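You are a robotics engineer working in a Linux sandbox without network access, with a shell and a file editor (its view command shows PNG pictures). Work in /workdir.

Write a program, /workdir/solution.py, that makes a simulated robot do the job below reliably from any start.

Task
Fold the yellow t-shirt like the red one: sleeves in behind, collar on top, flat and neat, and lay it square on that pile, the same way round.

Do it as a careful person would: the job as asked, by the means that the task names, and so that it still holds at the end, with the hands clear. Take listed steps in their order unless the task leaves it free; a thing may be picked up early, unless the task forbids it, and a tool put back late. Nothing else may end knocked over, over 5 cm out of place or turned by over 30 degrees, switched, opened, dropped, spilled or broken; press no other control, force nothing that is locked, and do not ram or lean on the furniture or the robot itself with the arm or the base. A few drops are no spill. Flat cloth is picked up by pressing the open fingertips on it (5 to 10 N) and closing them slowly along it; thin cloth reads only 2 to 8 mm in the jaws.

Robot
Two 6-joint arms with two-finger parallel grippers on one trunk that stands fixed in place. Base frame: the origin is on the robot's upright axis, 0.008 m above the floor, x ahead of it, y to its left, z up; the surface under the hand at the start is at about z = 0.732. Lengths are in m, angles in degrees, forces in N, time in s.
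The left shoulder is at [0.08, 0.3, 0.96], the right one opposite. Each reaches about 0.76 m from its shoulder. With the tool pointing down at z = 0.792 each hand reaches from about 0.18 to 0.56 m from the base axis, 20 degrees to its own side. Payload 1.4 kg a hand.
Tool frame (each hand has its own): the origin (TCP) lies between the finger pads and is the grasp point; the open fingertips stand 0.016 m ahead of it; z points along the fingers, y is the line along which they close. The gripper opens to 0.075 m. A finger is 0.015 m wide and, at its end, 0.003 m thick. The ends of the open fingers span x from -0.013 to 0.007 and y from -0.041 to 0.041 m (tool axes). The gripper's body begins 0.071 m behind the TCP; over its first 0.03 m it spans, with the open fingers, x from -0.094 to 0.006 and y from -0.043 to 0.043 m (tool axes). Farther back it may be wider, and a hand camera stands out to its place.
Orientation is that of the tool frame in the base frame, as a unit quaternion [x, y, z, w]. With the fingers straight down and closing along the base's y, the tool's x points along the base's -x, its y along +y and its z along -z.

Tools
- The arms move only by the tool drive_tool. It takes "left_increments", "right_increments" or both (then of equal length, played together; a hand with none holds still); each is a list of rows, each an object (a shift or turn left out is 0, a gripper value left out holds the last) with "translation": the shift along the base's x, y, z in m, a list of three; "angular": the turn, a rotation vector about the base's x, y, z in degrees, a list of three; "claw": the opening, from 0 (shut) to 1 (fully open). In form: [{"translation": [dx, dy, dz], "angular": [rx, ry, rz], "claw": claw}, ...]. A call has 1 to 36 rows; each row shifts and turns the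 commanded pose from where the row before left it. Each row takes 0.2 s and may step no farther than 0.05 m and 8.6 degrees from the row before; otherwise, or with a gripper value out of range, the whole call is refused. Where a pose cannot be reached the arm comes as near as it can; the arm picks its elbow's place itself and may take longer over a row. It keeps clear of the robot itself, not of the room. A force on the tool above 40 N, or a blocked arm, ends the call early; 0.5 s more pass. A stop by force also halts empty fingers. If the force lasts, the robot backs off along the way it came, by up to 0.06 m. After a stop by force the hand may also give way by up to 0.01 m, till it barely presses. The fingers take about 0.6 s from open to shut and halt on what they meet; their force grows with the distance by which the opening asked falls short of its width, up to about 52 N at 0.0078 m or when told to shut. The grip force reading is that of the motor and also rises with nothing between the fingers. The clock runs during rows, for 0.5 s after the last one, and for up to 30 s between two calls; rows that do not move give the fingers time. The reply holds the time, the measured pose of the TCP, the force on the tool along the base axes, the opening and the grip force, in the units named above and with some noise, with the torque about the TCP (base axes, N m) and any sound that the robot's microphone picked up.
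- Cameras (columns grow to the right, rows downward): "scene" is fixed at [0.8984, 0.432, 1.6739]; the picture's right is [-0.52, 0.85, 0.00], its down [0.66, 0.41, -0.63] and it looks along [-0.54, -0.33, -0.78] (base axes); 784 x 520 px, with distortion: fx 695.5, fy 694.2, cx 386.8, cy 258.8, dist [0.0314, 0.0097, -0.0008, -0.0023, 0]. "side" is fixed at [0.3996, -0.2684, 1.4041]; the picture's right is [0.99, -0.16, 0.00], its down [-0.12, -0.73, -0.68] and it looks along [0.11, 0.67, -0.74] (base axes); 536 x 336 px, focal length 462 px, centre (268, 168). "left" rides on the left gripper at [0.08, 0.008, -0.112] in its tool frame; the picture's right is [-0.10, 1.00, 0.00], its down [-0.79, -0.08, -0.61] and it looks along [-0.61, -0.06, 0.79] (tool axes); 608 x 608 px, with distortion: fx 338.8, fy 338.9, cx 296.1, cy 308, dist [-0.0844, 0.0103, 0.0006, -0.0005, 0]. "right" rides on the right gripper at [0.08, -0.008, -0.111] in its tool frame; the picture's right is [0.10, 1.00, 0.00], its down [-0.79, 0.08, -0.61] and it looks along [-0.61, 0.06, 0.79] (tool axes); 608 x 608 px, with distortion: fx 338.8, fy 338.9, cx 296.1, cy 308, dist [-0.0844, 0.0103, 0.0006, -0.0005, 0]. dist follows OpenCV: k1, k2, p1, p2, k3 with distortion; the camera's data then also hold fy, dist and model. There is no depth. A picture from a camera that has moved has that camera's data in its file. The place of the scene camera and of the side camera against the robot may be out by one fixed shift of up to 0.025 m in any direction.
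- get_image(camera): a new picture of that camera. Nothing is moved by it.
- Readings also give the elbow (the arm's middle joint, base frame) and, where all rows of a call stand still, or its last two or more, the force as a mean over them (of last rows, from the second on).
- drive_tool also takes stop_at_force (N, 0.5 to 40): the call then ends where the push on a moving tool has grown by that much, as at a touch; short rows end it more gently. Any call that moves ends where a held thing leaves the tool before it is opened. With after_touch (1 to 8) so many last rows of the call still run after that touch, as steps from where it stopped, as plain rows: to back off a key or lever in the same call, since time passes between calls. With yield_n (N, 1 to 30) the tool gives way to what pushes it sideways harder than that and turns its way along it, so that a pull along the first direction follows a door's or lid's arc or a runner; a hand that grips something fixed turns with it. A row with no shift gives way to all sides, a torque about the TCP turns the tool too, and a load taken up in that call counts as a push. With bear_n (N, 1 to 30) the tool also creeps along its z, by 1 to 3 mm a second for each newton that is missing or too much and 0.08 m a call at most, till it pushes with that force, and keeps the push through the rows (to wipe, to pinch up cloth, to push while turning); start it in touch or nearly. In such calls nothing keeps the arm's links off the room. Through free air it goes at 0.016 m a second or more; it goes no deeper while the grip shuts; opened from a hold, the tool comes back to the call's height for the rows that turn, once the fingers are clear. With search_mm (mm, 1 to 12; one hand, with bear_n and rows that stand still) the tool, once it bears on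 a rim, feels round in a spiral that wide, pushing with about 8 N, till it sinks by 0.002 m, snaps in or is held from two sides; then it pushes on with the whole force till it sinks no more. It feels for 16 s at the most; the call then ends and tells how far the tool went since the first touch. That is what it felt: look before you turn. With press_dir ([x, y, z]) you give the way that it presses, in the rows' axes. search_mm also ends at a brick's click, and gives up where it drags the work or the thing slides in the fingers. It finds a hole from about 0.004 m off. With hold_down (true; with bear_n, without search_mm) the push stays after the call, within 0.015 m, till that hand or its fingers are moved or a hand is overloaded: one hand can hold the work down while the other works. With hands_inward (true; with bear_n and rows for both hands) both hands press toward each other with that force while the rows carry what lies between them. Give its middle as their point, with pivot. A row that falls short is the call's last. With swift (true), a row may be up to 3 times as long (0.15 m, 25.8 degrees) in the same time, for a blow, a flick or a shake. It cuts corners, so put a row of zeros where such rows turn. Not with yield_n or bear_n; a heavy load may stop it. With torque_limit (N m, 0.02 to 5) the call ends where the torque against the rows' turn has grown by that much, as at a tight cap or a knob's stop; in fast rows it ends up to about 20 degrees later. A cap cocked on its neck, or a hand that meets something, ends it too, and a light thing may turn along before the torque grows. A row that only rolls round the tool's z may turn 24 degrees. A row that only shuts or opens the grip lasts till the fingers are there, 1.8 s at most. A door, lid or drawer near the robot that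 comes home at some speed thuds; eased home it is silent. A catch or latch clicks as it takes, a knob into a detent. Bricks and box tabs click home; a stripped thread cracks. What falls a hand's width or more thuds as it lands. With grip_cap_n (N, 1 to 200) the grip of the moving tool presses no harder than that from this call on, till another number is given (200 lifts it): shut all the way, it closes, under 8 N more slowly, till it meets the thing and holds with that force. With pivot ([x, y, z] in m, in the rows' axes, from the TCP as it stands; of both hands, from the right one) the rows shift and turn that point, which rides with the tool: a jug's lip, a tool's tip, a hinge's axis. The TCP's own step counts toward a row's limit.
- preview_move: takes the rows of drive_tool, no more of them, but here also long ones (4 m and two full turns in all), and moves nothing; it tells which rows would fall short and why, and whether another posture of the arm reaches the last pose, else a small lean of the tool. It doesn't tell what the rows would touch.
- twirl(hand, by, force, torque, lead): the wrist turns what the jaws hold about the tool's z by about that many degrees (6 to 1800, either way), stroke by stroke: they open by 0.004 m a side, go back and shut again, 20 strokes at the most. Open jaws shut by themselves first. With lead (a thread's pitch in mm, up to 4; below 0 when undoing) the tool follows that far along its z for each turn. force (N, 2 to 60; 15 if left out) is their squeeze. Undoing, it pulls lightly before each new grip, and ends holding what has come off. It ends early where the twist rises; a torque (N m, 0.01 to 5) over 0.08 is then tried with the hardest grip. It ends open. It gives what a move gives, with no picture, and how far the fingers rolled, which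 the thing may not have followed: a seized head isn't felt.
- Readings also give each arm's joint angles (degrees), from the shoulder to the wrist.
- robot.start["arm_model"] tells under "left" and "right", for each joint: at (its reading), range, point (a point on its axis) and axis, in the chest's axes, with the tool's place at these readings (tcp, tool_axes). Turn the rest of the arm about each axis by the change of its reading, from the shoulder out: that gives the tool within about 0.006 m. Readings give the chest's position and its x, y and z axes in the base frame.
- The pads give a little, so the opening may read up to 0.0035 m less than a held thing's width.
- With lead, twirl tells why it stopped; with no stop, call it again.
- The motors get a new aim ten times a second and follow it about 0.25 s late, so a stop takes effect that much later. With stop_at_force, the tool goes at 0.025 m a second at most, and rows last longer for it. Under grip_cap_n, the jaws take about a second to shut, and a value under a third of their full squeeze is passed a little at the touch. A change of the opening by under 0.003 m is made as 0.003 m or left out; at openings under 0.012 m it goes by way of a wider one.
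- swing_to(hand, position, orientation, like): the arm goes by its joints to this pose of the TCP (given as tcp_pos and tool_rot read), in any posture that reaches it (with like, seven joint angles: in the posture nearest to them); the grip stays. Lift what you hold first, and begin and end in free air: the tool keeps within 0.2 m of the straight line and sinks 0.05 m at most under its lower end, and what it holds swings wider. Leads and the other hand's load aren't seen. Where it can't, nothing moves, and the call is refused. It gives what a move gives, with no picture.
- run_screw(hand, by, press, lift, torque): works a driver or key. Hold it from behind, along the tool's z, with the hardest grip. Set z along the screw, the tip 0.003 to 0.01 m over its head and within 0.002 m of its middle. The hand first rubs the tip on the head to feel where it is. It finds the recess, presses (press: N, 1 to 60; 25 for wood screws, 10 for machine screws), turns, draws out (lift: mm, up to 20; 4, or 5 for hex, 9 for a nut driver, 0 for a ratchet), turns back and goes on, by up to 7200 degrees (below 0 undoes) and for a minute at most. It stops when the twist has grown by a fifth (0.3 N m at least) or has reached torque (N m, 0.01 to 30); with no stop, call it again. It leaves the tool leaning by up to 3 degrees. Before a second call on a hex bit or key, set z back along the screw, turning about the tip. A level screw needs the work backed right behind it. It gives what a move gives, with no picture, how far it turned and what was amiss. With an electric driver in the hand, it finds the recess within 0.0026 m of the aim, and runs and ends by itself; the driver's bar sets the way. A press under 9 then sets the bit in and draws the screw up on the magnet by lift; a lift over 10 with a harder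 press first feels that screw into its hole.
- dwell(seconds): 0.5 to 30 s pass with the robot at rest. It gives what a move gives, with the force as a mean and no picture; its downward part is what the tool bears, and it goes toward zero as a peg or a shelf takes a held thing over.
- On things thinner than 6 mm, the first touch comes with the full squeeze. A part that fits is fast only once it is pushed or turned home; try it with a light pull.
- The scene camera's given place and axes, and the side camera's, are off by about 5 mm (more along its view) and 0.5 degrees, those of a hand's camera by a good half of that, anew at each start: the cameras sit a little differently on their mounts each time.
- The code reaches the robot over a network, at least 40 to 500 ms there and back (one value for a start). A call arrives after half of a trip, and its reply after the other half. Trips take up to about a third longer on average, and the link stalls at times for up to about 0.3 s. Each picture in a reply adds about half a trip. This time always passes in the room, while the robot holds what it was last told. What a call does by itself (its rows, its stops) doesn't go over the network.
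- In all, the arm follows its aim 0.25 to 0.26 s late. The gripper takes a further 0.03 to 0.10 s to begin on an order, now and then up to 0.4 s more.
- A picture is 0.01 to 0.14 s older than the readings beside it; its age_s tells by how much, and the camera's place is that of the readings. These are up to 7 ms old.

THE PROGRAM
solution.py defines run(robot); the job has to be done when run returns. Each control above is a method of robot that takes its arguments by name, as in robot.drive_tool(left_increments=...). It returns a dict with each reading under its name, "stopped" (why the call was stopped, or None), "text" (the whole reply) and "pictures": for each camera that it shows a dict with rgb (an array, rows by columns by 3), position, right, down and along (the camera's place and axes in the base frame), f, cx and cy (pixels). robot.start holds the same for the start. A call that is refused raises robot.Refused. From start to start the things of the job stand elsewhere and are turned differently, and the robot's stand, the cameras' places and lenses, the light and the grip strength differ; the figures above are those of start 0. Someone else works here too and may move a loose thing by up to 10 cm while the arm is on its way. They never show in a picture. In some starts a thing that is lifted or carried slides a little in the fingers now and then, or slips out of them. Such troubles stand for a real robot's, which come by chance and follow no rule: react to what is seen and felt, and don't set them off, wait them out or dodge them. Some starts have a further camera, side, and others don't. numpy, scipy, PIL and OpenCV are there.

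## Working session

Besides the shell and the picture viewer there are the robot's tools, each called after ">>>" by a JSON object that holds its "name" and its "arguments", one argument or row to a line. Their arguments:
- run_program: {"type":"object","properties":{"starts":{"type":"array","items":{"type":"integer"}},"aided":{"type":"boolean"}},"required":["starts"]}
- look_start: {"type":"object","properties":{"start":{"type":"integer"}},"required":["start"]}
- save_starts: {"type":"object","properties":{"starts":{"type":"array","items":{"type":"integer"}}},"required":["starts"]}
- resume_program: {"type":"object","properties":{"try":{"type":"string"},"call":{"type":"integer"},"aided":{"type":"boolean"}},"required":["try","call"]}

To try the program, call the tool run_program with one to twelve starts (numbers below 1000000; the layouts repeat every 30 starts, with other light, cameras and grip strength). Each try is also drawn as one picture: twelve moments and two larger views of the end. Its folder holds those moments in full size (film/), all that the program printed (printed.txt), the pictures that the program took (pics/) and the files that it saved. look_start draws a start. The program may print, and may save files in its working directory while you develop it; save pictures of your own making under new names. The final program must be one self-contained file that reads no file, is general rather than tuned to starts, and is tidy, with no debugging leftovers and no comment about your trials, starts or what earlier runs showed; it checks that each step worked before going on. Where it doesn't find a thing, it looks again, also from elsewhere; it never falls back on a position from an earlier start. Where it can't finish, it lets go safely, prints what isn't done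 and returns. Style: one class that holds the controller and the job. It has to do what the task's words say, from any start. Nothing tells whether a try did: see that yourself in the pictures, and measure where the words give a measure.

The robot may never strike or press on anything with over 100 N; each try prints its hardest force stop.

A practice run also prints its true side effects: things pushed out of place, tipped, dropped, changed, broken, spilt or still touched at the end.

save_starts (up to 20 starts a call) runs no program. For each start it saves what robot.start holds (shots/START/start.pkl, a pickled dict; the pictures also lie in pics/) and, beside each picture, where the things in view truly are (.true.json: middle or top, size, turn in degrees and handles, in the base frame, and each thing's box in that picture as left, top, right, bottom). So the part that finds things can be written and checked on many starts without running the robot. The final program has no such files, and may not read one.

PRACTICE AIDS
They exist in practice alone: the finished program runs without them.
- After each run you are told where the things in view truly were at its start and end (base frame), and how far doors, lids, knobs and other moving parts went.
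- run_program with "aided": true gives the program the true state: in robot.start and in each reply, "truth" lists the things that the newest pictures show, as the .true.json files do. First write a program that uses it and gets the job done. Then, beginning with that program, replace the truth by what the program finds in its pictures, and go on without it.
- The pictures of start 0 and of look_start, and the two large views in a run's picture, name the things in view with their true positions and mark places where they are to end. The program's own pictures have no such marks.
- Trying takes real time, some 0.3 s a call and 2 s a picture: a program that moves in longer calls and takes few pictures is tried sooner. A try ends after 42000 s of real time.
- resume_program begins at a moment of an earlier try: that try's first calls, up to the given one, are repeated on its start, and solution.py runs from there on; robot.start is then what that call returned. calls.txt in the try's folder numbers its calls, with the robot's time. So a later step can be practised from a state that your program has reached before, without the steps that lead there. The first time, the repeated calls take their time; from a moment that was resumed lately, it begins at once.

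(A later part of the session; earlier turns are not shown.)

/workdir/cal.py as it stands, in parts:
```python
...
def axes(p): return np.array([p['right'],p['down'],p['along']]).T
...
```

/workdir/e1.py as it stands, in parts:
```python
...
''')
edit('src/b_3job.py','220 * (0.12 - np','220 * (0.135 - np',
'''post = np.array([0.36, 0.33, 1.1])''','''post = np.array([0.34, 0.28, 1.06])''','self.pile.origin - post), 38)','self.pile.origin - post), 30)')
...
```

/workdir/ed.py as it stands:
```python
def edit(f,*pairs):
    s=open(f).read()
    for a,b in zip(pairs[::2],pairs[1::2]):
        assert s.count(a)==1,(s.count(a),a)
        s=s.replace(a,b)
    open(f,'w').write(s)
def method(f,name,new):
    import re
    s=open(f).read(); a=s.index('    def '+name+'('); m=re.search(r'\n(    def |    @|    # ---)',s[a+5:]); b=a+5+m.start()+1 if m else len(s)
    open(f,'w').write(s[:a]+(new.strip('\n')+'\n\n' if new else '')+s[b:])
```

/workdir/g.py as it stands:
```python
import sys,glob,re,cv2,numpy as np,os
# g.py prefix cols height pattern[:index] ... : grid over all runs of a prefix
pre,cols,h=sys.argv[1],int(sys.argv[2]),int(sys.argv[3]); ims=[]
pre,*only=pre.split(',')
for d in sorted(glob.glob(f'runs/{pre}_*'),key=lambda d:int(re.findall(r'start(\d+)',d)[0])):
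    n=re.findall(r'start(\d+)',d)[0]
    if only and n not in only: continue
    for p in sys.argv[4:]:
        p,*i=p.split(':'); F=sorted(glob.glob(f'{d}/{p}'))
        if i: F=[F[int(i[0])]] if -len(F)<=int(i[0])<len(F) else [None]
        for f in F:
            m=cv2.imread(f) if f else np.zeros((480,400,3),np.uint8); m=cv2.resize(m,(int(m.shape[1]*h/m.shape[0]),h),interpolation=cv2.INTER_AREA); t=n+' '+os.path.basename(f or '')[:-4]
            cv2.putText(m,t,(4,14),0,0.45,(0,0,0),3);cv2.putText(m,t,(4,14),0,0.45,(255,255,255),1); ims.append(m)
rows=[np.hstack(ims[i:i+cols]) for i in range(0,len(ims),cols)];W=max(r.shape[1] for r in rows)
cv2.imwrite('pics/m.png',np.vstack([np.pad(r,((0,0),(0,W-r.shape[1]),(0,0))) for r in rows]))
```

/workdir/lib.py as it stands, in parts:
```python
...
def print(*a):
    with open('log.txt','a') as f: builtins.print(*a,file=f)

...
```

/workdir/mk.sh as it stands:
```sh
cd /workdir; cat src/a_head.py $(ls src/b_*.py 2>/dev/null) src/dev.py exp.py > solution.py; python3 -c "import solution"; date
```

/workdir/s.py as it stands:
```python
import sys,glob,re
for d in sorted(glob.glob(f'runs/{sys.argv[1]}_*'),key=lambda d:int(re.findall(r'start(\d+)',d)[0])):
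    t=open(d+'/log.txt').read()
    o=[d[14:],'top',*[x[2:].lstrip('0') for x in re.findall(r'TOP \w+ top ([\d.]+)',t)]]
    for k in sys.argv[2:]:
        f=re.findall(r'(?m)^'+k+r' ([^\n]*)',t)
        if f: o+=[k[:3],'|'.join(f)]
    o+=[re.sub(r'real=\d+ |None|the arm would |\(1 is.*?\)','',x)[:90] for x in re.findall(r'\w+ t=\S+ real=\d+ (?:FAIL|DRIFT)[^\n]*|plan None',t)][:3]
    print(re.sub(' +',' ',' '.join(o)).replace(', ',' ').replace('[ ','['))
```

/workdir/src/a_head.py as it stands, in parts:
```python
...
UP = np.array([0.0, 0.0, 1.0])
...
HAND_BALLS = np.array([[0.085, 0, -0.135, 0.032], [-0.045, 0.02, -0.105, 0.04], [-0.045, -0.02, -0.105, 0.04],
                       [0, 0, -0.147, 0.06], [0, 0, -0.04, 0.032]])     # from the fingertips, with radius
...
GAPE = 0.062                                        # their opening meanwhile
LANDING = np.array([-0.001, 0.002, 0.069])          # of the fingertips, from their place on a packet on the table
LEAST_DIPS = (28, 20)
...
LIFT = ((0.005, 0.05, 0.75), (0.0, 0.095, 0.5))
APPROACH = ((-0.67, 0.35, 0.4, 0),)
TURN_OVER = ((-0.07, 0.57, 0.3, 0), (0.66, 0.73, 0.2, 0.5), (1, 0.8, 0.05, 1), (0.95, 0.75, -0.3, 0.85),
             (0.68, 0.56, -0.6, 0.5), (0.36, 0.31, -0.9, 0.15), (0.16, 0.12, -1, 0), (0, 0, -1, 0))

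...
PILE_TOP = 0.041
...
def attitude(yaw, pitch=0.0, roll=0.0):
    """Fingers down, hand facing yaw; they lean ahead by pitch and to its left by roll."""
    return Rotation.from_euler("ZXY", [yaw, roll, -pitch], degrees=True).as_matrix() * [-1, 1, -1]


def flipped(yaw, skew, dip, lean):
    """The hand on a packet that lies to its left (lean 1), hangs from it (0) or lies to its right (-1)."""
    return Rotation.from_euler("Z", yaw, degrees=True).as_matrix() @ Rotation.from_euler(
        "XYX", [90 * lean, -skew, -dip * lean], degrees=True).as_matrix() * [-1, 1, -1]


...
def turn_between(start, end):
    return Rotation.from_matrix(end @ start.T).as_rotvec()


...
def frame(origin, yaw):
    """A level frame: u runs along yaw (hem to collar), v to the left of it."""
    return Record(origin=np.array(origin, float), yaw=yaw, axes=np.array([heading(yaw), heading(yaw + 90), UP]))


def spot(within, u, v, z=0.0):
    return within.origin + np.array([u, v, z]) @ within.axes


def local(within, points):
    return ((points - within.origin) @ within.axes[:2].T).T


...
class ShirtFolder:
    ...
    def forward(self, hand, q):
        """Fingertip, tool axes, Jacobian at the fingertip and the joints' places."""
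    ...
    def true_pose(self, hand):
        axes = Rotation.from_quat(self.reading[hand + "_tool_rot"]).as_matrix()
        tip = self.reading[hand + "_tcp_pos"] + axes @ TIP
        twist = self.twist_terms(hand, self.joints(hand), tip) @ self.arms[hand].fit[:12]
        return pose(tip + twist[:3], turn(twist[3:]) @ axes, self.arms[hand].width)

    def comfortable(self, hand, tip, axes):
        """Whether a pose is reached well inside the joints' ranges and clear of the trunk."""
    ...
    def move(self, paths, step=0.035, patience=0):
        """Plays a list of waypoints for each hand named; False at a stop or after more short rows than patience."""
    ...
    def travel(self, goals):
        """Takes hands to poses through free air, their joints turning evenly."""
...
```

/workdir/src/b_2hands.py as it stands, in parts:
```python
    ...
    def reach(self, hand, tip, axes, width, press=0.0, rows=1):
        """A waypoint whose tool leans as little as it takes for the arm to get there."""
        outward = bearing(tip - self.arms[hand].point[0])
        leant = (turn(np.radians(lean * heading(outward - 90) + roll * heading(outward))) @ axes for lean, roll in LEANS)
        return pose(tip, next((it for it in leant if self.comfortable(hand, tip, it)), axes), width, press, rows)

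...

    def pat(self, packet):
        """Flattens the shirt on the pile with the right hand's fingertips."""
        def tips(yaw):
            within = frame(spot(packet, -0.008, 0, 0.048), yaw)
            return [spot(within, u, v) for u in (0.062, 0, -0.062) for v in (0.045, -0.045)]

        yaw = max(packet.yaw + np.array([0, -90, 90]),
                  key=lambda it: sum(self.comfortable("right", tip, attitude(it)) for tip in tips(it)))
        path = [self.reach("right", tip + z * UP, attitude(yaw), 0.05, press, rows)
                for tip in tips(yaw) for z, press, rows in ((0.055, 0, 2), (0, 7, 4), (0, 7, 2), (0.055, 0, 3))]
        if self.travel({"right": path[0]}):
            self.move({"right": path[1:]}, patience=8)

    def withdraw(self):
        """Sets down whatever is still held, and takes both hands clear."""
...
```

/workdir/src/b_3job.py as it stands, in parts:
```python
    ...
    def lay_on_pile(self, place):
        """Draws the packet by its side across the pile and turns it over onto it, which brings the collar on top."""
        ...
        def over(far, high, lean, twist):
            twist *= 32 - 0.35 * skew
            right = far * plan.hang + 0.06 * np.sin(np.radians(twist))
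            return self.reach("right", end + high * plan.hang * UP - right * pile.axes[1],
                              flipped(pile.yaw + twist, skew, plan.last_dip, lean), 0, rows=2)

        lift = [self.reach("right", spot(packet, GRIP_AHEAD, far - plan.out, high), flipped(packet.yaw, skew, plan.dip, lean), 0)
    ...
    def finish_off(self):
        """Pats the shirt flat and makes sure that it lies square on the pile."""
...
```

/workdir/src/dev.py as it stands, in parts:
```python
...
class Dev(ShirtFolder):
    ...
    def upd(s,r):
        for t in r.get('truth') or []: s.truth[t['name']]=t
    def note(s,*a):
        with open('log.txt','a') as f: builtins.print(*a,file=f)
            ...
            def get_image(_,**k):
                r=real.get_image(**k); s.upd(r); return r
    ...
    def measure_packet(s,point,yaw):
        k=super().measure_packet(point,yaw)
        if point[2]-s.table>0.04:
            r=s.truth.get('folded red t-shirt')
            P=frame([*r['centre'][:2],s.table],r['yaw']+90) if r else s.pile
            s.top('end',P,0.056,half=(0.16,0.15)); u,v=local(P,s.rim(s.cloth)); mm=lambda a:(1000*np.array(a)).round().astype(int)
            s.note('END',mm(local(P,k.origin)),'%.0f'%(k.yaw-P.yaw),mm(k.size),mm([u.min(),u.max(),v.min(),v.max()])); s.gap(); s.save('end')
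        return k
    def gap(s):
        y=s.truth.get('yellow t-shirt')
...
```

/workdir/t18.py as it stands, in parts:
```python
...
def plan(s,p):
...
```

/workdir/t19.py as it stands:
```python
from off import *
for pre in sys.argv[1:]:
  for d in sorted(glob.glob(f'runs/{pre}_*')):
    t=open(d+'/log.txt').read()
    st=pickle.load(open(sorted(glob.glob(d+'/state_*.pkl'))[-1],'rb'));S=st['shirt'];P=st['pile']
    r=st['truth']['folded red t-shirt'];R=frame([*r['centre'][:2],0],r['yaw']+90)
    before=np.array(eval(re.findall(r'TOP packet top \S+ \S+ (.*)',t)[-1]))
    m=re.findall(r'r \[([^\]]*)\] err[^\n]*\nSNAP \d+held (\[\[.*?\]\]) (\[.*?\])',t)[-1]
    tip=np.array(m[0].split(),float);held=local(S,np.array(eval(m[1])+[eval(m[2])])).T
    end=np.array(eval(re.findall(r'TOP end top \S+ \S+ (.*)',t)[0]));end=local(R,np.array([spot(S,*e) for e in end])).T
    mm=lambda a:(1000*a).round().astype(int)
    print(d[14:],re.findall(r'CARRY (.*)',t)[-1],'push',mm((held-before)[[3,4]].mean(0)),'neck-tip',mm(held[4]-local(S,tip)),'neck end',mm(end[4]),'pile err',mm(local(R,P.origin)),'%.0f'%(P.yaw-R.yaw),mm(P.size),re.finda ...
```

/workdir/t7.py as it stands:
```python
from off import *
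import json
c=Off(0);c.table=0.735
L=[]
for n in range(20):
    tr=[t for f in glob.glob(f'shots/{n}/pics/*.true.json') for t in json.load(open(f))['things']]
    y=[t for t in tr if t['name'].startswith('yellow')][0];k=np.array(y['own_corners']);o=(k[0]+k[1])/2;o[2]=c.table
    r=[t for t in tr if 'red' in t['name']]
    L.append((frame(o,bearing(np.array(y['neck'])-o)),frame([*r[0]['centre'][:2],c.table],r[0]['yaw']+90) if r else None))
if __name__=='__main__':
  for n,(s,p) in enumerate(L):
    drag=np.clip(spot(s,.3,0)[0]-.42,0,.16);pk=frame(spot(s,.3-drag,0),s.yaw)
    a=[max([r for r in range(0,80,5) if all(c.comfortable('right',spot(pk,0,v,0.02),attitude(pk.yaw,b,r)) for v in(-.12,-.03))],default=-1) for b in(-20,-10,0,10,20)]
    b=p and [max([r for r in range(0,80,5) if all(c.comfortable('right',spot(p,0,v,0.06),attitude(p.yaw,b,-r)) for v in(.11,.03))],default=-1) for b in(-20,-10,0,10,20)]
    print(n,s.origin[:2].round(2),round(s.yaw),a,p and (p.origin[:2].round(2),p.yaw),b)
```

View /workdir/pics/m.png

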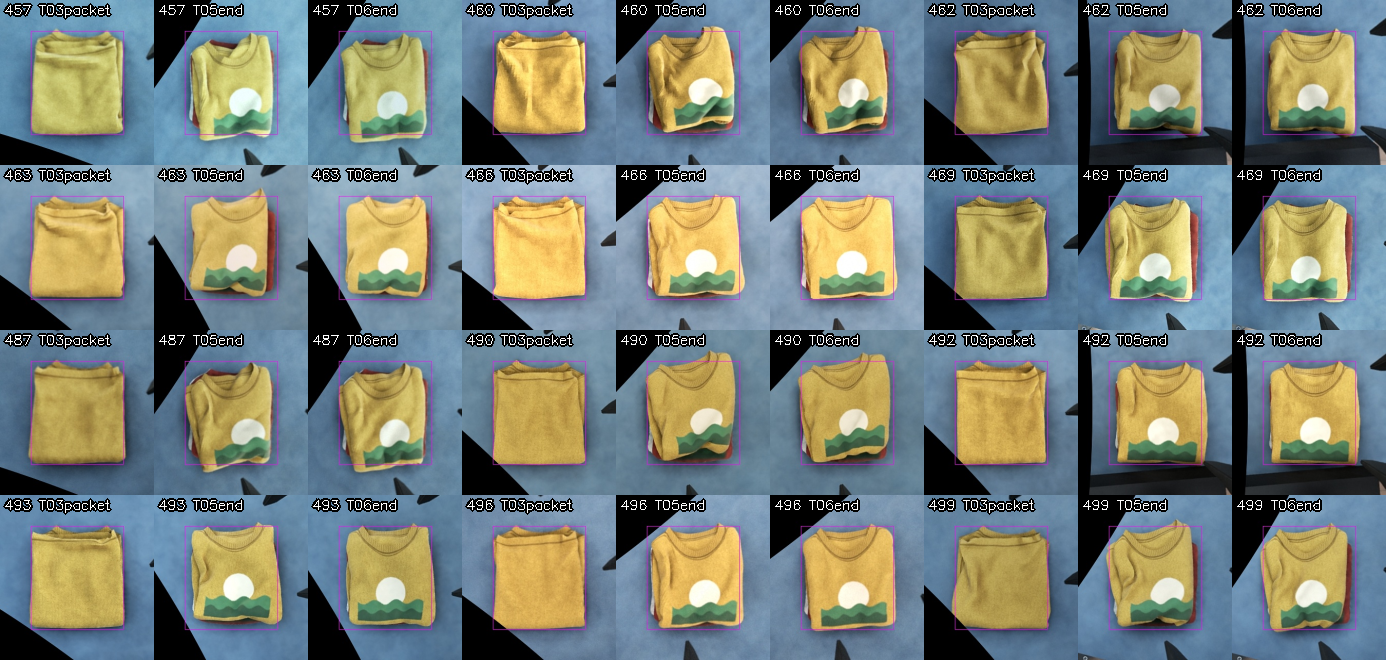

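```bash
cd /workdir && python3 t19.py 033 | cut -c1-110; grep -A8 "^TOP packet" runs/033_start{457,466}/log.txt | cut -c15-220;  grep -B2 "^TOP packet" runs/033_start{457,466,463}/log.txt runs/031_start305/log.txt | grep " r \[" | cut -c15-220; python3 - <<'EOF'
from t7 import *
p=L[12][1]
for yaw in (0,-90,90):
    w=frame(spot(p,-0.008,0,0.048),p.yaw+yaw)
    for z in(0,0.055): print(yaw,z,[(int(c.comfortable('right',t,c.reach('right',t,attitude(w.yaw),0).axes)),int(np.degrees(np.linalg.norm(turn_between(attitude(w.yaw),c.reach('right',t,attitude(w.yaw),0).axes))))) for t in [spot(w,u,v,z) for u in (0.062,0,-0.062) for v in (0.045,-0.045)]])
t,a=c.forward('right',np.radians([-1,1,136,56,88,1]))[:2];print(t+HAND_BALLS[:,:3]@a.T-c.arms['right'].point[0])
for q in([-11,-9,141,47,88,-11],[-12,-7,143,47,90,-14]):
  t,a=c.forward('right',np.radians(q))[:2];print((t+HAND_BALLS[:,:3]@a.T-c.arms['right'].point[0])[0])
EOF
```

```text
457 20 28 20 push [1 3] neck-tip [55 33] neck end [70  0] pile err [-1 -4] 1 [183 171] [-7 -3] 11 [187 164] [-
460 20 28 20 push [0 5] neck-tip [64 46] neck end [90  7] pile err [ 0 -3] 1 [185 174] [7 3] 7 [193 165] [-96 
462 15 28 24 push [0 5] neck-tip [67 32] neck end [91 -5] pile err [ 0 -3] 0 [184 174] [-1 -5] 0 [203 170] [-1
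463 50 28 20 push [1 9] neck-tip [65 54] neck end [89 -9] pile err [ 3 -4] -1 [183 172] [15  5] -1 [199 153] [
466 20 28 20 push [0 2] neck-tip [67 41] neck end [93  5] pile err [-1 -2] 1 [186 175] [ 3 -5] 3 [195 183] [ -
469 20 28 20 push [1 8] neck-tip [67 43] neck end [83 12] pile err [ 0 -4] 1 [184 174] [-1 13] 2 [187 168] [-9
487 20 28 20 push [-1  6] neck-tip [48 43] neck end [76  4] pile err [-1 -3] 1 [185 173] [-6 -5] 14 [186 174] 
490 20 28 20 push [-1  3] neck-tip [68 38] neck end [101  13] pile err [-1 -2] -0 [184 173] [15 -1] 16 [184 18
492 15 28 24 push [0 3] neck-tip [65 37] neck end [86 -5] pile err [-1 -5] 0 [185 175] [ -4 -13] 1 [199 176] [
493 50 28 20 push [1 5] neck-tip [67 39] neck end [90  0] pile err [ 4 -4] -1 [184 173] [  5 -10] 3 [197 173] 
496 20 28 20 push [1 4] neck-tip [67 42] neck end [91  0] pile err [-1 -2] -0 [185 175] [ 3 -9] 2 [198 178] [-
499 20 28 20 push [0 3] neck-tip [62 36] neck end [92  9] pile err [ 1 -4] 0 [185 174] [8 4] 11 [184 171] [-94
457/log.txt:TOP packet top 0.037 0.27 [[0.265, -0.025], [0.261, 0.013], [0.189, -0.046], [0.183, 0.047], [0.275, -0.007]]
457/log.txt-PACKET [202 177] -0.7
457/log.txt-CARRY 20 28 20
457/log.txt-travel t=206.7 real=803 
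457/log.txt-    r [0.4476 0.0042 0.0921] err [ 0.6 -1.7 -7.8] [-0.4  0.4 -0.5] F [1.5, 1.3, -1.0] w 0.062 0.1 q [ 21  36 120 -31  45  61]
457/log.txt-WRONG 1
457/log.txt-scoop t=212.7 real=856 
457/log.txt-    r [0.4746 0.0527 0.0148] err [4.1 2.1 0.3] [ 0.8 -0.5 -0.4] F [1.3, 1.2, 0.5] w 0.0085 46.4 q [ 31  54 120 -61  70  82]
457/log.txt-SNAP 03held [[0.522, 0.058, 0.744], [0.528, 0.093, 0.744], [0.446, 0.059, 0.76], [0.46, 0.144, 0.752]] [0.536, 0.07, 0.742] top 0.042 0.26

466/log.txt:TOP packet top 0.037 0.28 [[0.277, -0.022], [0.273, 0.016], [0.207, -0.041], [0.201, 0.029], [0.284, -0.01]]
466/log.txt-PACKET [198 180] -1.5
466/log.txt-CARRY 20 28 20
466/log.txt-travel t=174.2 real=742 
466/log.txt-    r [ 0.4359 -0.1045  0.0961] err [-2.4 -0.3 -3.8] [-0.3  0.6  0.1] F [4.1, 0.2, -1.1] w 0.0616 0.0 q [  5  40 104  19  29  17]
466/log.txt-WRONG 0
466/log.txt-scoop t=179.6 real=803 
466/log.txt-    r [ 0.4529 -0.0553  0.0144] err [ 0.6  0.4 -0.1] [ 0.3 -0.2 -0.1] F [1.4, 0.7, 0.3] w 0.0085 21.2 q [ 13  50 123 -43  45  56]
466/log.txt-SNAP 03held [[0.515, -0.026, 0.751], [0.512, 0.01, 0.751], [0.445, -0.04, 0.756], [0.441, 0.025, 0.76]] [0.522, -0.018, 0.749] top 0.039 0.26
457/log.txt-    r [0.4483 0.0155 0.2306] err [-0.1 -1.2 -4.4] [-0.2 -0.3 -0.5] F [-2.3, 0.0, -0.7] w 0.075 0.0 q [30 41 50 72 73 78]
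466/log.txt-    r [ 0.4447 -0.0633  0.2007] err [-2.   0.6  0.4] [ 0.2 -0.  -0.2] F [-5.8, -2.5, -2.2] w 0.0745 0.1 q [21 41 56 79 74 70]
463/log.txt-    r [0.4351 0.0111 0.2327] err [ 1.4  1.8 -2.2] [ 0.2 -0.4 -0. ] F [-4.8, -2.9, -1.5] w 0.0749 0.1 q [31 41 52 73 75 76]
305/log.txt-    r [0.4264 0.0192 0.2296] err [1.2 0.4 3. ] [ 0.1 -0.  -0.3] F [-3.3, -1.7, -1.9] w 0.0751 0.0 q [29 36 62 67 70 72]
0 0 [(1, 0), (1, 0), (1, 0), (1, 0), (1, 12), (1, 7)]
0 0.055 [(1, 0), (1, 0), (1, 0), (1, 0), (1, 12), (1, 7)]
-90 0 [(1, 0), (1, 0), (1, 0), (1, 4), (1, 0), (1, 4)]
-90 0.055 [(1, 0), (1, 0), (1, 0), (1, 4), (1, 0), (1, 4)]
90 0 [(1, 4), (1, 0), (1, 3), (1, 0), (1, 0), (1, 0)]
90 0.055 [(1, 4), (1, 0), (1, 3), (1, 0), (1, 0), (1, 0)]
[[ 0.0856  0.0024  0.0769]
 [ 0.2063  0.019   0.0189]
 [ 0.2046 -0.0209  0.0177]
 [ 0.171  -0.001   0.0694]
 [ 0.147   0.0031 -0.0348]]
[ 0.0736 -0.0371  0.0581]
[ 0.0647 -0.0449  0.0537]
```

```bash
cd /workdir && python3 - <<'EOF'
from ed import *
method('src/b_2hands.py','pat','''    def pat(self, packet):
        """Flattens the shirt on the pile with the right hand's fingertips."""
        near = np.linalg.norm(local(packet, self.arms["right"].point[0])) < 0.27
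        within = frame(spot(packet, -0.008, 0, PILE_TOP + 0.007), packet.yaw - 90 * near)
        path = [self.reach("right", spot(within, u, v, z), attitude(within.yaw), 0.05, press, rows)
                for u, v in product((0.062, 0, -0.062), (0.045, -0.045))
                for z, press, rows in ((0.055, 0, 2), (0, 7, 4), (0, 7, 2), (0.055, 0, 3))]
        if self.travel({"right": path[0]}):
            self.move({"right": path[1:]}, patience=8)
''')
edit('src/a_head.py','[-0.001, 0.002, 0.069]','[0.001, 0.007, 0.069]',
'''TURN_OVER = ((-0.07, 0.57, 0.3, 0), (0.66, 0.73, 0.2, 0.5), (1, 0.8, 0.05, 1), (0.95, 0.75, -0.3, 0.85),
             (0.68, 0.56, -0.6, 0.5), (0.36, 0.31, -0.9, 0.15), (0.16, 0.12, -1, 0), (0, 0, -1, 0))''',
'''TURN_OVER = ((0, 0.58, 0.3, 0), (0.7, 0.74, 0.2, 0.5), (1.07, 0.87, 0.05, 1), (1.02, 0.78, -0.3, 0.85),
             (0.74, 0.56, -0.6, 0.5), (0.41, 0.31, -0.9, 0.15), (0.19, 0.12, -1, 0), (0, 0, -1, 0))''','(-0.67, 0.35','(-0.63, 0.35')
edit('src/b_3job.py','''            return self.reach("right", end + high * plan.hang * UP - right * pile.axes[1],
                              flipped(pile.yaw + twist, skew, plan.last_dip, lean), 0, rows=2)
''','''            axes = flipped(pile.yaw + twist, skew, plan.last_dip, lean)
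            goal = self.reach("right", end + high * plan.hang * UP - right * pile.axes[1], axes, 0, rows=2)
            swung = -goal.axes @ axes.T @ UP @ pile.axes[0]
            goal.tip -= high * (0.016 + 0.08 * swung) * pile.axes[0]
            return goal
''')
edit('src/dev.py','''        return k
''','''        elif s.truth: s.note('NECK',(1000*local(k,np.array(s.truth['yellow t-shirt']['neck']))).astype(int))
        return k
''')
EOF
cat > exp.py <<'EOF'
SHOW=('held',)
BASE={}
V={}
C=TURN_OVER[:3]+((0.9,0.79,-0.2,0.85),(0.58,0.58,-0.3,0.5),(0.38,0.28,-0.55,0.2),(0.22,0.08,-0.85,0),(0,0,-1,0))
for n in range(540,570): V[n]=dict(TURN_OVER=C)
def crop(s,cam,tag):
    r=s.robot.get_image(camera=cam); s.upd(r); p=r['pictures'][cam]
    d=(spot(s.pile,0,0,0.08)-p['position'])@np.array([p['right'],p['down'],p['along']]).T
    h=int(p['f']*0.15/d[2]); x,y=d[:2]/d[2]*p['f']+[p['cx'],p['cy']]
    cv2.imwrite(f'{tag}_{cam}.jpg',cv2.resize(cv2.getRectSubPix(np.ascontiguousarray(p['rgb']),(2*h,2*h),(x,y)),(400,400),interpolation=cv2.INTER_CUBIC)[...,::-1])
def carry(s,path):
    if len(path)<5: return ShirtFolder.carry(s,path)
    for p in (path[:5],path[5:6],path[6:]):
        ShirtFolder.carry(s,p); s.k+=1
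        crop(s,'scene','%02dstep'%s.k)
        y=s.truth['yellow t-shirt']; P=np.array(y['own_corners']+[y['neck'],s.true_pose('right').tip])
        s.note('STEP',(1000*np.c_[local(s.pile,P).T,P[:,2]-s.table-PILE_TOP]).astype(int).tolist())
Dev.carry=carry
def resumed(c):
    c.lay_on_pile(c.place); c.finish_off(); c.withdraw()
EOF
sh mk.sh
```

```text
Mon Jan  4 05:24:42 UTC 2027
```

>>> {"name": "run_program", "arguments": {
  "starts": [517,520,522,523,515,529,547,550,552,553,545,559],
  "aided": true
}}

```text
start 517: the program ran to its end; ended at 245 s after 149 calls; force stops 0; side effects: none; picture: runs/034_start517/film.png
truly, at the start (base frame, m): yellow t-shirt middle [0.487, 0.091, 0.742], its own corners (two of the hem, then the upper outer ends) [[0.252, -0.005, 0.741], [0.325, 0.287, 0.742], [0.642, 0.29, 0.743], [0.529, -0.157, 0.743]], the middle of its top edge [0.662, 0.048, 0.741], 100% lying open; folded red t-shirt middle [0.506, -0.295, 0.77], turned -48.0 degrees; folded white t-shirt middle [0.505, -0.292, 0.75], turned -51.0 degrees
truly, at the end (base frame, m): yellow t-shirt middle [0.49, -0.307, 0.793], its own corners (two of the hem, then the upper outer ends) [[0.538, -0.222, 0.786], [0.541, -0.258, 0.782], [0.471, -0.266, 0.791], [0.533, -0.331, 0.805]], the middle of its top edge [0.568, -0.241, 0.782], 27% lying open; folded red t-shirt middle [0.506, -0.295, 0.77], turned -48.0 degrees; folded white t-shirt middle [0.505, -0.292, 0.75], turned -51.0 degrees

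start 520: the program ran to its end; ended at 289 s after 138 calls; force stops 0; side effects: none; picture: runs/034_start520/film.png
truly, at the start (base frame, m): yellow t-shirt middle [0.483, -0.016, 0.736], its own corners (two of the hem, then the upper outer ends) [[0.273, -0.16, 0.735], [0.284, 0.141, 0.736], [0.592, 0.211, 0.736], [0.577, -0.249, 0.736]], the middle of its top edge [0.663, -0.022, 0.735], 100% lying open; folded red t-shirt middle [0.503, -0.448, 0.764], turned -56.0 degrees; folded white t-shirt middle [0.503, -0.446, 0.743], turned -59.0 degrees
truly, at the end (base frame, m): yellow t-shirt middle [0.49, -0.453, 0.787], its own corners (two of the hem, then the upper outer ends) [[0.559, -0.389, 0.779], [0.588, -0.467, 0.777], [0.498, -0.409, 0.784], [0.518, -0.471, 0.794]], the middle of its top edge [0.578, -0.407, 0.776], 28% lying open; folded red t-shirt middle [0.503, -0.448, 0.764], turned -56.0 degrees; folded white t-shirt middle [0.503, -0.446, 0.743], turned -59.0 degrees

start 522: the program ran to its end; ended at 291 s after 155 calls; force stops 0; side effects: none; picture: runs/034_start522/film.png
truly, at the start (base frame, m): yellow t-shirt middle [0.398, 0.018, 0.735], its own corners (two of the hem, then the upper outer ends) [[0.203, -0.145, 0.734], [0.184, 0.156, 0.735], [0.485, 0.254, 0.736], [0.513, -0.205, 0.736]], the middle of its top edge [0.578, 0.029, 0.734], 100% lying open; folded red t-shirt middle [0.271, -0.335, 0.763], turned -95.0 degrees; folded white t-shirt middle [0.276, -0.33, 0.742], turned -97.0 degrees
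truly, at the end (base frame, m): yellow t-shirt middle [0.26, -0.332, 0.785], its own corners (two of the hem, then the upper outer ends) [[0.354, -0.311, 0.781], [0.32, -0.365, 0.775], [0.292, -0.293, 0.783], [0.281, -0.378, 0.794]], the middle of its top edge [0.36, -0.34, 0.775], 28% lying open; folded red t-shirt middle [0.271, -0.335, 0.763], turned -95.0 degrees; folded white t-shirt middle [0.276, -0.33, 0.742], turned -97.0 degrees

start 523: the program ran to its end; ended at 246 s after 147 calls; force stops 0; side effects: none; picture: runs/034_start523/film.png
truly, at the start (base frame, m): yellow t-shirt middle [0.408, 0.089, 0.748], its own corners (two of the hem, then the upper outer ends) [[0.206, -0.065, 0.748], [0.2, 0.236, 0.749], [0.505, 0.321, 0.749], [0.513, -0.139, 0.749]], the middle of its top edge [0.588, 0.093, 0.748], 100% lying open; folded red t-shirt middle [0.492, -0.323, 0.776], turned -116.0 degrees; folded white t-shirt middle [0.494, -0.32, 0.756], turned -119.0 degrees
truly, at the end (base frame, m): yellow t-shirt middle [0.487, -0.312, 0.799], its own corners (two of the hem, then the upper outer ends) [[0.569, -0.348, 0.793], [0.53, -0.399, 0.798], [0.525, -0.284, 0.797], [0.483, -0.366, 0.815]], the middle of its top edge [0.571, -0.37, 0.788], 27% lying open; folded red t-shirt middle [0.492, -0.323, 0.776], turned -116.0 degrees; folded white t-shirt middle [0.494, -0.32, 0.756], turned -119.0 degrees

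start 515: the program ran to its end; ended at 255 s after 147 calls; force stops 0; side effects: none; picture: runs/034_start515/film.png
truly, at the start (base frame, m): yellow t-shirt middle [0.411, 0.12, 0.734], its own corners (two of the hem, then the upper outer ends) [[0.239, -0.066, 0.734], [0.182, 0.229, 0.734], [0.467, 0.365, 0.735], [0.554, -0.087, 0.735]], the middle of its top edge [0.588, 0.154, 0.733], 100% lying open; folded red t-shirt middle [0.386, -0.381, 0.762], turned -58.0 degrees; folded white t-shirt middle [0.386, -0.374, 0.742], turned -61.0 degrees
truly, at the end (base frame, m): yellow t-shirt middle [0.381, -0.39, 0.784], its own corners (two of the hem, then the upper outer ends) [[0.448, -0.327, 0.777], [0.475, -0.398, 0.777], [0.385, -0.338, 0.782], [0.418, -0.412, 0.793]], the middle of its top edge [0.469, -0.34, 0.774], 28% lying open; folded red t-shirt middle [0.385, -0.381, 0.762], turned -58.0 degrees; folded white t-shirt middle [0.386, -0.374, 0.742], turned -61.0 degrees

start 529: the program ran to its end; ended at 271 s after 138 calls; force stops 0; side effects: none; picture: runs/034_start529/film.png
truly, at the start (base frame, m): yellow t-shirt middle [0.468, -0.022, 0.735], its own corners (two of the hem, then the upper outer ends) [[0.253, -0.158, 0.735], [0.274, 0.142, 0.736], [0.585, 0.2, 0.736], [0.553, -0.259, 0.736]], the middle of its top edge [0.648, -0.035, 0.735], 100% lying open; folded red t-shirt middle [0.41, -0.453, 0.764], turned -74.0 degrees; folded white t-shirt middle [0.414, -0.443, 0.743], turned -77.0 degrees
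truly, at the end (base frame, m): yellow t-shirt middle [0.395, -0.452, 0.786], its own corners (two of the hem, then the upper outer ends) [[0.476, -0.392, 0.78], [0.493, -0.482, 0.781], [0.415, -0.437, 0.779], [0.424, -0.478, 0.798]], the middle of its top edge [0.489, -0.427, 0.779], 27% lying open; folded red t-shirt middle [0.41, -0.453, 0.764], turned -74.0 degrees; folded white t-shirt middle [0.414, -0.443, 0.743], turned -77.0 degrees

start 547: the program ran to its end; ended at 238 s after 138 calls; force stops 0; side effects: none; picture: runs/034_start547/film.png
truly, at the start (base frame, m): yellow t-shirt middle [0.487, 0.091, 0.749], its own corners (two of the hem, then the upper outer ends) [[0.252, -0.005, 0.749], [0.325, 0.287, 0.749], [0.642, 0.29, 0.75], [0.529, -0.157, 0.75]], the middle of its top edge [0.662, 0.048, 0.748], 100% lying open; folded red t-shirt middle [0.506, -0.295, 0.777], turned -48.0 degrees; folded white t-shirt middle [0.505, -0.292, 0.757], turned -51.0 degrees
truly, at the end (base frame, m): yellow t-shirt middle [0.485, -0.304, 0.8], its own corners (two of the hem, then the upper outer ends) [[0.537, -0.224, 0.794], [0.526, -0.257, 0.789], [0.463, -0.262, 0.797], [0.529, -0.328, 0.811]], the middle of its top edge [0.567, -0.238, 0.789], 27% lying open; folded red t-shirt middle [0.506, -0.295, 0.777], turned -48.0 degrees; folded white t-shirt middle [0.505, -0.292, 0.757], turned -51.0 degrees

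start 550: the program ran to its end; ended at 235 s after 138 calls; force stops 0; side effects: none; picture: runs/034_start550/film.png
truly, at the start (base frame, m): yellow t-shirt middle [0.483, -0.016, 0.745], its own corners (two of the hem, then the upper outer ends) [[0.273, -0.16, 0.744], [0.284, 0.141, 0.745], [0.592, 0.211, 0.745], [0.577, -0.249, 0.745]], the middle of its top edge [0.663, -0.022, 0.744], 100% lying open; folded red t-shirt middle [0.503, -0.448, 0.773], turned -56.0 degrees; folded white t-shirt middle [0.503, -0.446, 0.752], turned -59.0 degrees
truly, at the end (base frame, m): yellow t-shirt middle [0.496, -0.446, 0.795], its own corners (two of the hem, then the upper outer ends) [[0.548, -0.374, 0.792], [0.601, -0.451, 0.801], [0.5, -0.402, 0.793], [0.524, -0.466, 0.794]], the middle of its top edge [0.577, -0.387, 0.786], 29% lying open; folded red t-shirt middle [0.503, -0.448, 0.773], turned -56.0 degrees; folded white t-shirt middle [0.503, -0.446, 0.752], turned -59.0 degrees

start 552: the program ran to its end; ended at 279 s after 155 calls; force stops 0; side effects: none; picture: runs/034_start552/film.png
truly, at the start (base frame, m): yellow t-shirt middle [0.398, 0.018, 0.736], its own corners (two of the hem, then the upper outer ends) [[0.203, -0.145, 0.736], [0.184, 0.156, 0.736], [0.485, 0.254, 0.737], [0.513, -0.205, 0.737]], the middle of its top edge [0.578, 0.029, 0.736], 100% lying open; folded red t-shirt middle [0.271, -0.335, 0.764], turned -95.0 degrees; folded white t-shirt middle [0.276, -0.33, 0.744], turned -97.0 degrees
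truly, at the end (base frame, m): yellow t-shirt middle [0.262, -0.336, 0.788], its own corners (two of the hem, then the upper outer ends) [[0.351, -0.311, 0.783], [0.338, -0.418, 0.781], [0.287, -0.294, 0.783], [0.277, -0.379, 0.792]], the middle of its top edge [0.358, -0.357, 0.776], 28% lying open; folded red t-shirt middle [0.271, -0.335, 0.764], turned -95.0 degrees; folded white t-shirt middle [0.276, -0.33, 0.744], turned -97.0 degrees

start 553: the program ran to its end; ended at 286 s after 159 calls; force stops 0; side effects: none; picture: runs/034_start553/film.png
truly, at the start (base frame, m): yellow t-shirt middle [0.408, 0.089, 0.75], its own corners (two of the hem, then the upper outer ends) [[0.206, -0.065, 0.749], [0.2, 0.236, 0.75], [0.505, 0.321, 0.75], [0.514, -0.139, 0.75]], the middle of its top edge [0.588, 0.093, 0.749], 100% lying open; folded red t-shirt middle [0.493, -0.323, 0.778], turned -116.0 degrees; folded white t-shirt middle [0.494, -0.319, 0.757], turned -119.0 degrees
truly, at the end (base frame, m): yellow t-shirt middle [0.48, -0.321, 0.801], its own corners (two of the hem, then the upper outer ends) [[0.561, -0.356, 0.797], [0.534, -0.386, 0.806], [0.53, -0.288, 0.798], [0.473, -0.376, 0.81]], the middle of its top edge [0.564, -0.379, 0.79], 26% lying open; folded red t-shirt middle [0.493, -0.323, 0.778], turned -116.0 degrees; folded white t-shirt middle [0.494, -0.319, 0.757], turned -119.0 degrees

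start 545: the program ran to its end; ended at 277 s after 147 calls; force stops 0; side effects: none; picture: runs/034_start545/film.png
truly, at the start (base frame, m): yellow t-shirt middle [0.411, 0.12, 0.748], its own corners (two of the hem, then the upper outer ends) [[0.239, -0.066, 0.748], [0.182, 0.229, 0.749], [0.467, 0.365, 0.749], [0.554, -0.087, 0.749]], the middle of its top edge [0.588, 0.154, 0.748], 100% lying open; folded red t-shirt middle [0.386, -0.381, 0.777], turned -58.0 degrees; folded white t-shirt middle [0.386, -0.374, 0.756], turned -61.0 degrees
truly, at the end (base frame, m): yellow t-shirt middle [0.377, -0.388, 0.798], its own corners (two of the hem, then the upper outer ends) [[0.437, -0.31, 0.795], [0.437, -0.371, 0.788], [0.374, -0.345, 0.796], [0.418, -0.409, 0.806]], the middle of its top edge [0.464, -0.336, 0.789], 30% lying open; folded red t-shirt middle [0.386, -0.381, 0.777], turned -58.0 degrees; folded white t-shirt middle [0.386, -0.374, 0.756], turned -61.0 degrees

start 559: the program ran to its end; ended at 235 s after 138 calls; force stops 0; side effects: none; picture: runs/034_start559/film.png
truly, at the start (base frame, m): yellow t-shirt middle [0.468, -0.022, 0.738], its own corners (two of the hem, then the upper outer ends) [[0.253, -0.158, 0.738], [0.274, 0.142, 0.739], [0.585, 0.2, 0.739], [0.553, -0.259, 0.739]], the middle of its top edge [0.648, -0.035, 0.738], 100% lying open; folded red t-shirt middle [0.41, -0.453, 0.766], turned -74.0 degrees; folded white t-shirt middle [0.414, -0.443, 0.746], turned -77.0 degrees
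truly, at the end (base frame, m): yellow t-shirt middle [0.399, -0.461, 0.789], its own corners (two of the hem, then the upper outer ends) [[0.483, -0.418, 0.782], [0.494, -0.494, 0.788], [0.411, -0.411, 0.786], [0.433, -0.495, 0.8]], the middle of its top edge [0.493, -0.432, 0.78], 27% lying open; folded red t-shirt middle [0.41, -0.453, 0.766], turned -74.0 degrees; folded white t-shirt middle [0.414, -0.443, 0.746], turned -77.0 degrees
```

```bash
cd /workdir; python3 s.py 034 PINCH NECK PACKET CARRY GAP END; python3 g.py 034 9 165 'T*packet*:-1' 'T*end*:0' 'T*end*:1'
```

```text
515 top 21 31 40 78 70 PIN 4.7|1.8|2.9|2.5|4.0 3.2 NEC [97 -1] PAC [200 177] -2.7 CAR 20 28 20 GAP 31 78|74 84|75 81 END [0 -13] -2 [196 182] [-101 99 -104 78]|[-1 -10] -2 [201 177] [-103 100 -98 82]
517 top 25 28 45 89 76 PIN 0.0|3.1|0.9|2.5|2.2|2.8 2.8 NEC [85 3] PAC [201 186] -0.8 CAR 20 28 20 GAP 54 86|31 95|36 90 END [-6 -4] 5 [186 172] [-104 91 -85 85]|[-8 0] 2 [195 167] [-108 91 -82 84]
520 top 29 35 40 82 74 PIN 4.0|1.3|2.2|1.3|2.5 2.5 NEC [94 0] PAC [200 187] -4.6 CAR 20 28 20 GAP 35 65|79 68|83 65 END [-7 4] -4 [199 170] [-111 91 -86 89]|[-8 4] -5 [199 174] [-111 94 -90 91]
522 top 21 26 36 76 74 PIN 4.0|2.5|1.9|1.9|3.0 3.4 NEC [92 -5] PAC [199 178] -0.8 CAR 15 28 24 GAP 55 79|63 86|64 86 END [-1 1] -1 [199 181] [-102 99 -89 92]|[-1 1] -1 [199 181] [-102 99 -89 92] pat t=275.6 FAIL ["row 1 (row 1: meet the robot's body; short by 0.013 m and 0.0 degrees)" travel t=278.2 DRIFT
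523 top 24 29 36 81 73 PIN 2.6|1.8|2.9|1.8|2.5 2.5 NEC [96 0] PAC [198 171] -1.9 CAR 50 28 20 GAP 20 87|60 95|64 93 END [6 3] -6 [200 165] [-100 101 -73 95]|[1 4] -5 [194 163] [-100 101 -79 92]
529 top 24 38 38 84 76 PIN 2.0|2.3|2.6|1.2|2.3 3.5 NEC [92 -1] PAC [198 181] -2.1 CAR 20 28 20 GAP 51 62|89 49|91 46 END [-6 10] 2 [198 174] [-103 95 -79 97]|[-6 8] -1 [194 178] [-103 92 -80 97]
545 top 24 30 37 81 70 PIN 4.8|1.2|2.0|2.4|3.6 4.0 NEC [94 -4] PAC [194 187] 0.2 CAR 20 28 20 GAP 56 71|61 79|61 78 END [1 -7] -1 [192 195] [-95 98 -104 91]|[-1 -4] -1 [197 191] [-100 97 -99 91]
547 top 26 26 41 83 75 PIN 2.7|0.6|2.5|1.3|2.1 4.2 NEC [82 -5] PAC [200 185] -0.4 CAR 20 28 20 GAP 40 91|31 97|35 94 END [-3 3] 1 [186 172] [-98 91 -82 89]|[-8 6] -2 [205 168] [-113 93 -78 91]
550 top 32 39 38 90 76 PIN 2.7|1.0|2.0|1.4|2.4 3.2 NEC [94 -2] PAC [198 186] 1.2 CAR 20 28 20 GAP 32 63|93 70|93 68 END [8 -3] 1 [197 189] [-90 107 -98 92]|[4 1] 4 [199 188] [-96 107 -91 96]
552 top 25 28 37 95 92 PIN 2.7|2.1|1.9|1.9|2.3 3.4 NEC [92 1] PAC [195 182] -1.1 CAR 15 28 24 GAP 46 69|103 86|107 86 END [1 -3] -1 [189 190] [-95 96 -99 93]|[1 0] -1 [190 186] [-95 97 -93 94] pat t=263.9 FAIL ["row 1 (row 1: meet the robot's body; short by 0.02 m and 0.0 degrees)"] travel t=266.4 DRIFT
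553 top 26 33 43 85 72 PIN 4.0|38.4|2.2|3.1|1.5|3.7 3.1 NEC [96 1] PAC [201 167] 0.3 CAR 50 28 20 GAP 42 99|43 107|41 105 END [6 -9] -5 [205 165] [-102 104 -85 80]|[-1 -7] -2 [204 158] [-106 103 -87 75] pinch t=99.3 FAIL ["row 2 (row 2: the arm can't take that pose from this posture; short by pinch t=100.8 DRIFT pinch t=102.2 DRIFT
559 top 24 24 41 80 71 PIN 2.2|1.7|2.4|1.2|2.0 2.8 NEC [92 -3] PAC [197 170] 0.1 CAR 20 28 20 GAP 31 69|75 87|77 87 END [-3 -10] -0 [197 170] [-102 95 -94 76]|[-5 -7] -0 [199 169] [-104 95 -91 78]
```

View /workdir/pics/m.png

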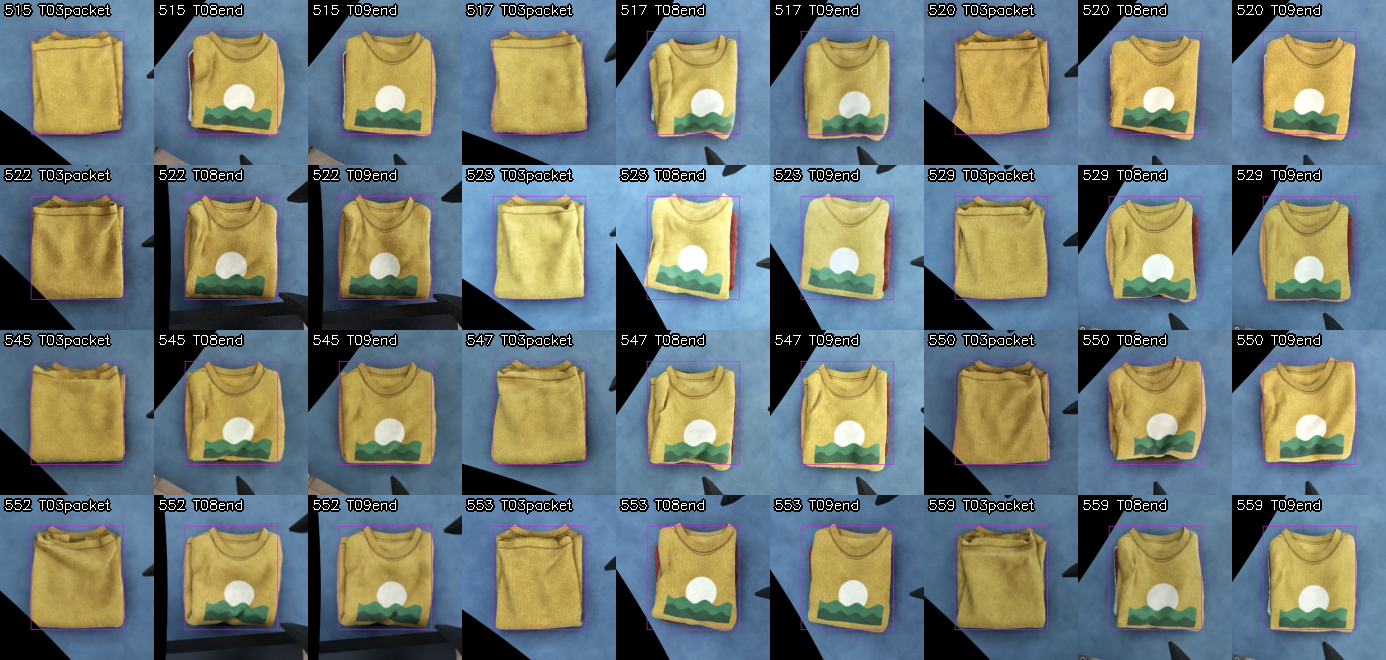

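```bash
cd /workdir && grep -B2 -A1 "^pat" runs/034_start5{22,52}/log.txt | cut -c15-220; grep -B9 -A22 "pinch t=99.3" runs/034_start553/log.txt | cut -c1-220; grep -h "PINCH" runs/0{27,28,31,33,34}_*/log.txt | awk 'NF==2{print $2}' | sort -n | head -40 | tr '\n' ' '
```

```text
522/log.txt-travel t=258.7 real=1312 
522/log.txt-    r [ 0.3023 -0.4001  0.1004] err [ 1.7 -0.7 -2.6] [-0.1  0.2 -0.1] F [-0.2, -1.0, 2.5] w 0.0499 0.0 q [-32   8 127  43  88  65]
522/log.txt:pat t=275.6 real=1427 FAIL None["row 1 (row 1: the arm would meet the robot's body; short by 0.013 m and 0.0 degrees)"]
522/log.txt-    r [ 0.2165 -0.3323  0.0556] err [ -7.1 -65.5 -47.4] [ 1.   3.9 -0.1] F [0.4, 1.1, 1.0] w 0.0498 0.1 q [-24   0 150  36  90  73]

552/log.txt-travel t=247.5 real=1177 
552/log.txt-    r [ 0.3031 -0.4022  0.1004] err [ 1.7  1.4 -2.6] [-0. -0.  0.] F [0.3, 0.5, 1.2] w 0.05 0.0 q [-33   8 127  44  87  65]
552/log.txt:pat t=263.9 real=1304 FAIL None["row 1 (row 1: the arm would meet the robot's body; short by 0.02 m and 0.0 degrees)"]
552/log.txt-    r [ 0.2159 -0.335   0.0625] err [-10.  -64.8 -40.5] [ 0.3  0.9 -0.2] F [-0.9, 0.5, 1.8] w 0.05 0.0 q [-26  -6 151  37  90  72]
follow [0.1964 0.0828 0.748 ] 1.2496675900512626 0.0008759117918089032
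plan ('left', array([ 1., 25.,  0.]), array([ 1., 25.,  0.])) [0.259  0.2145] [0.3009 0.2407]
travel t=93.0 real=195 
    r [ 0.2696 -0.3514  0.2597] err [-0.4 -1.4 -2.3] [ 0.1 -0.1  0.2] F [2.1, 0.3, 1.2] w 0.075 0.1 q [-16 -19 109  78  76 -60]
travel t=96.4 real=197 
    l [ 0.4631 -0.1266  0.0749] err [ 3.1 -3.6  1.1] [ 0.1 -0.1 -0.1] F [2.5, -2.6, 1.2] w 0.0384 0.0 q [ 51  68  31  57 109  48]
pinch t=97.7 real=198 
    l [ 0.4564 -0.1208  0.0205] err [ -3.5   2.2 -15.3] [1.4 1.2 0.1] F [3.8, -4.8, -0.3] w 0.0384 0.1 q [ 51  69  41  48 109  48]
WRONG 0
pinch t=99.3 real=203 FAIL None["row 2 (row 2: the arm can't take that pose from this posture; short by 0.005 m and 1.0 degrees)"]
    l [ 0.4686 -0.1267  0.0171] err [  5.5 -20.5  -4.8] [-0.9 -1.2 -0.1] F [-1.1, 1.1, 0.5] w 0.0384 0.1 q [ 50  80  20  59 109  48]
PINCH 38.4
pinch t=100.8 real=218 DRIFT
    l [ 0.4582 -0.1199  0.0089] err [-1.7  3.1 -0.9] [0.4 0.5 0.1] F [-2.7, 3.6, 1.7] w 0.0384 0.1 q [ 50  77  28  56 109  48]
pinch t=102.2 real=230 DRIFT
    l [ 0.4544 -0.1216  0.0678] err [-5.5  1.4 -6. ] [0.7 1.4 0.3] F [1.4, -2.5, -0.4] w 0.0384 0.0 q [ 51  66  36  55 109  49]
travel t=105.4 real=232 DRIFT
    l [0.2738 0.2125 0.3088] err [-6.2  2.5 -3.2] [ 1.1  0.3 -0. ] F [-0.1, -0.8, 1.9] w 0.075 0.1 q [ 25 -15  96  78  90  -1]
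    r [ 0.2815 -0.211   0.3104] err [ 1.5 -1.  -1.6] [ 0.1 -0.1 -0.1] F [-0.8, -1.0, -2.6] w 0.075 0.1 q [ 26 -14  94  78  92   1]
follow [0.1964 0.0828 0.748 ] 1.249602074154661 0.000511172809638083
plan ('left', array([ 1., 25.,  0.]), array([ 1., 25.,  0.])) [0.2571 0.2124] [0.3009 0.2407]
travel t=110.3 real=238 
    r [ 0.271 -0.349  0.262] err [1. 1. 0.] [-0.1 -0.3  0.2] F [1.2, 0.6, 2.8] w 0.075 0.0 q [-16 -19 109  78  76 -59]
travel t=113.5 real=240 
    l [ 0.4563 -0.1247  0.0774] err [-1.6 -5.7  3.6] [-0.6 -0.1 -0.2] F [-4.9, 5.2, -0.5] w 0.0418 0.0 q [ 51  64  40  52 109  48]
pinch t=114.9 real=241 
    l [ 0.4595 -0.1214  0.0404] err [ 1.6 -2.4  4.6] [-0.5 -0.5 -0. ] F [-3.5, 5.1, 1.6] w 0.0418 0.1 q [ 50  73  28  58 109  48]
WRONG 0
pinch t=119.4 real=288 
    l [ 0.4524 -0.0955  0.0154] err [-3.4  0.  -6.4] [ 0.2  0.7 -0.3] F [0.4, -1.2, -1.7] w 0.0022 37.2 q [ 49  65  50  45 108  47]
PINCH 2.2
turn_in t=123.0 real=330 
0.0 0.0 0.0 0.0 0.0 0.0 0.0 0.3 0.4 0.6 0.9 1.0 1.0 1.0 1.0 1.1 1.1 1.1 1.1 1.1 1.1 1.2 1.2 1.2 1.2 1.2 1.2 1.2 1.2 1.2 1.3 1.3 1.3 1.3 1.3 1.3 1.4 1.4 1.4 1.4 
```

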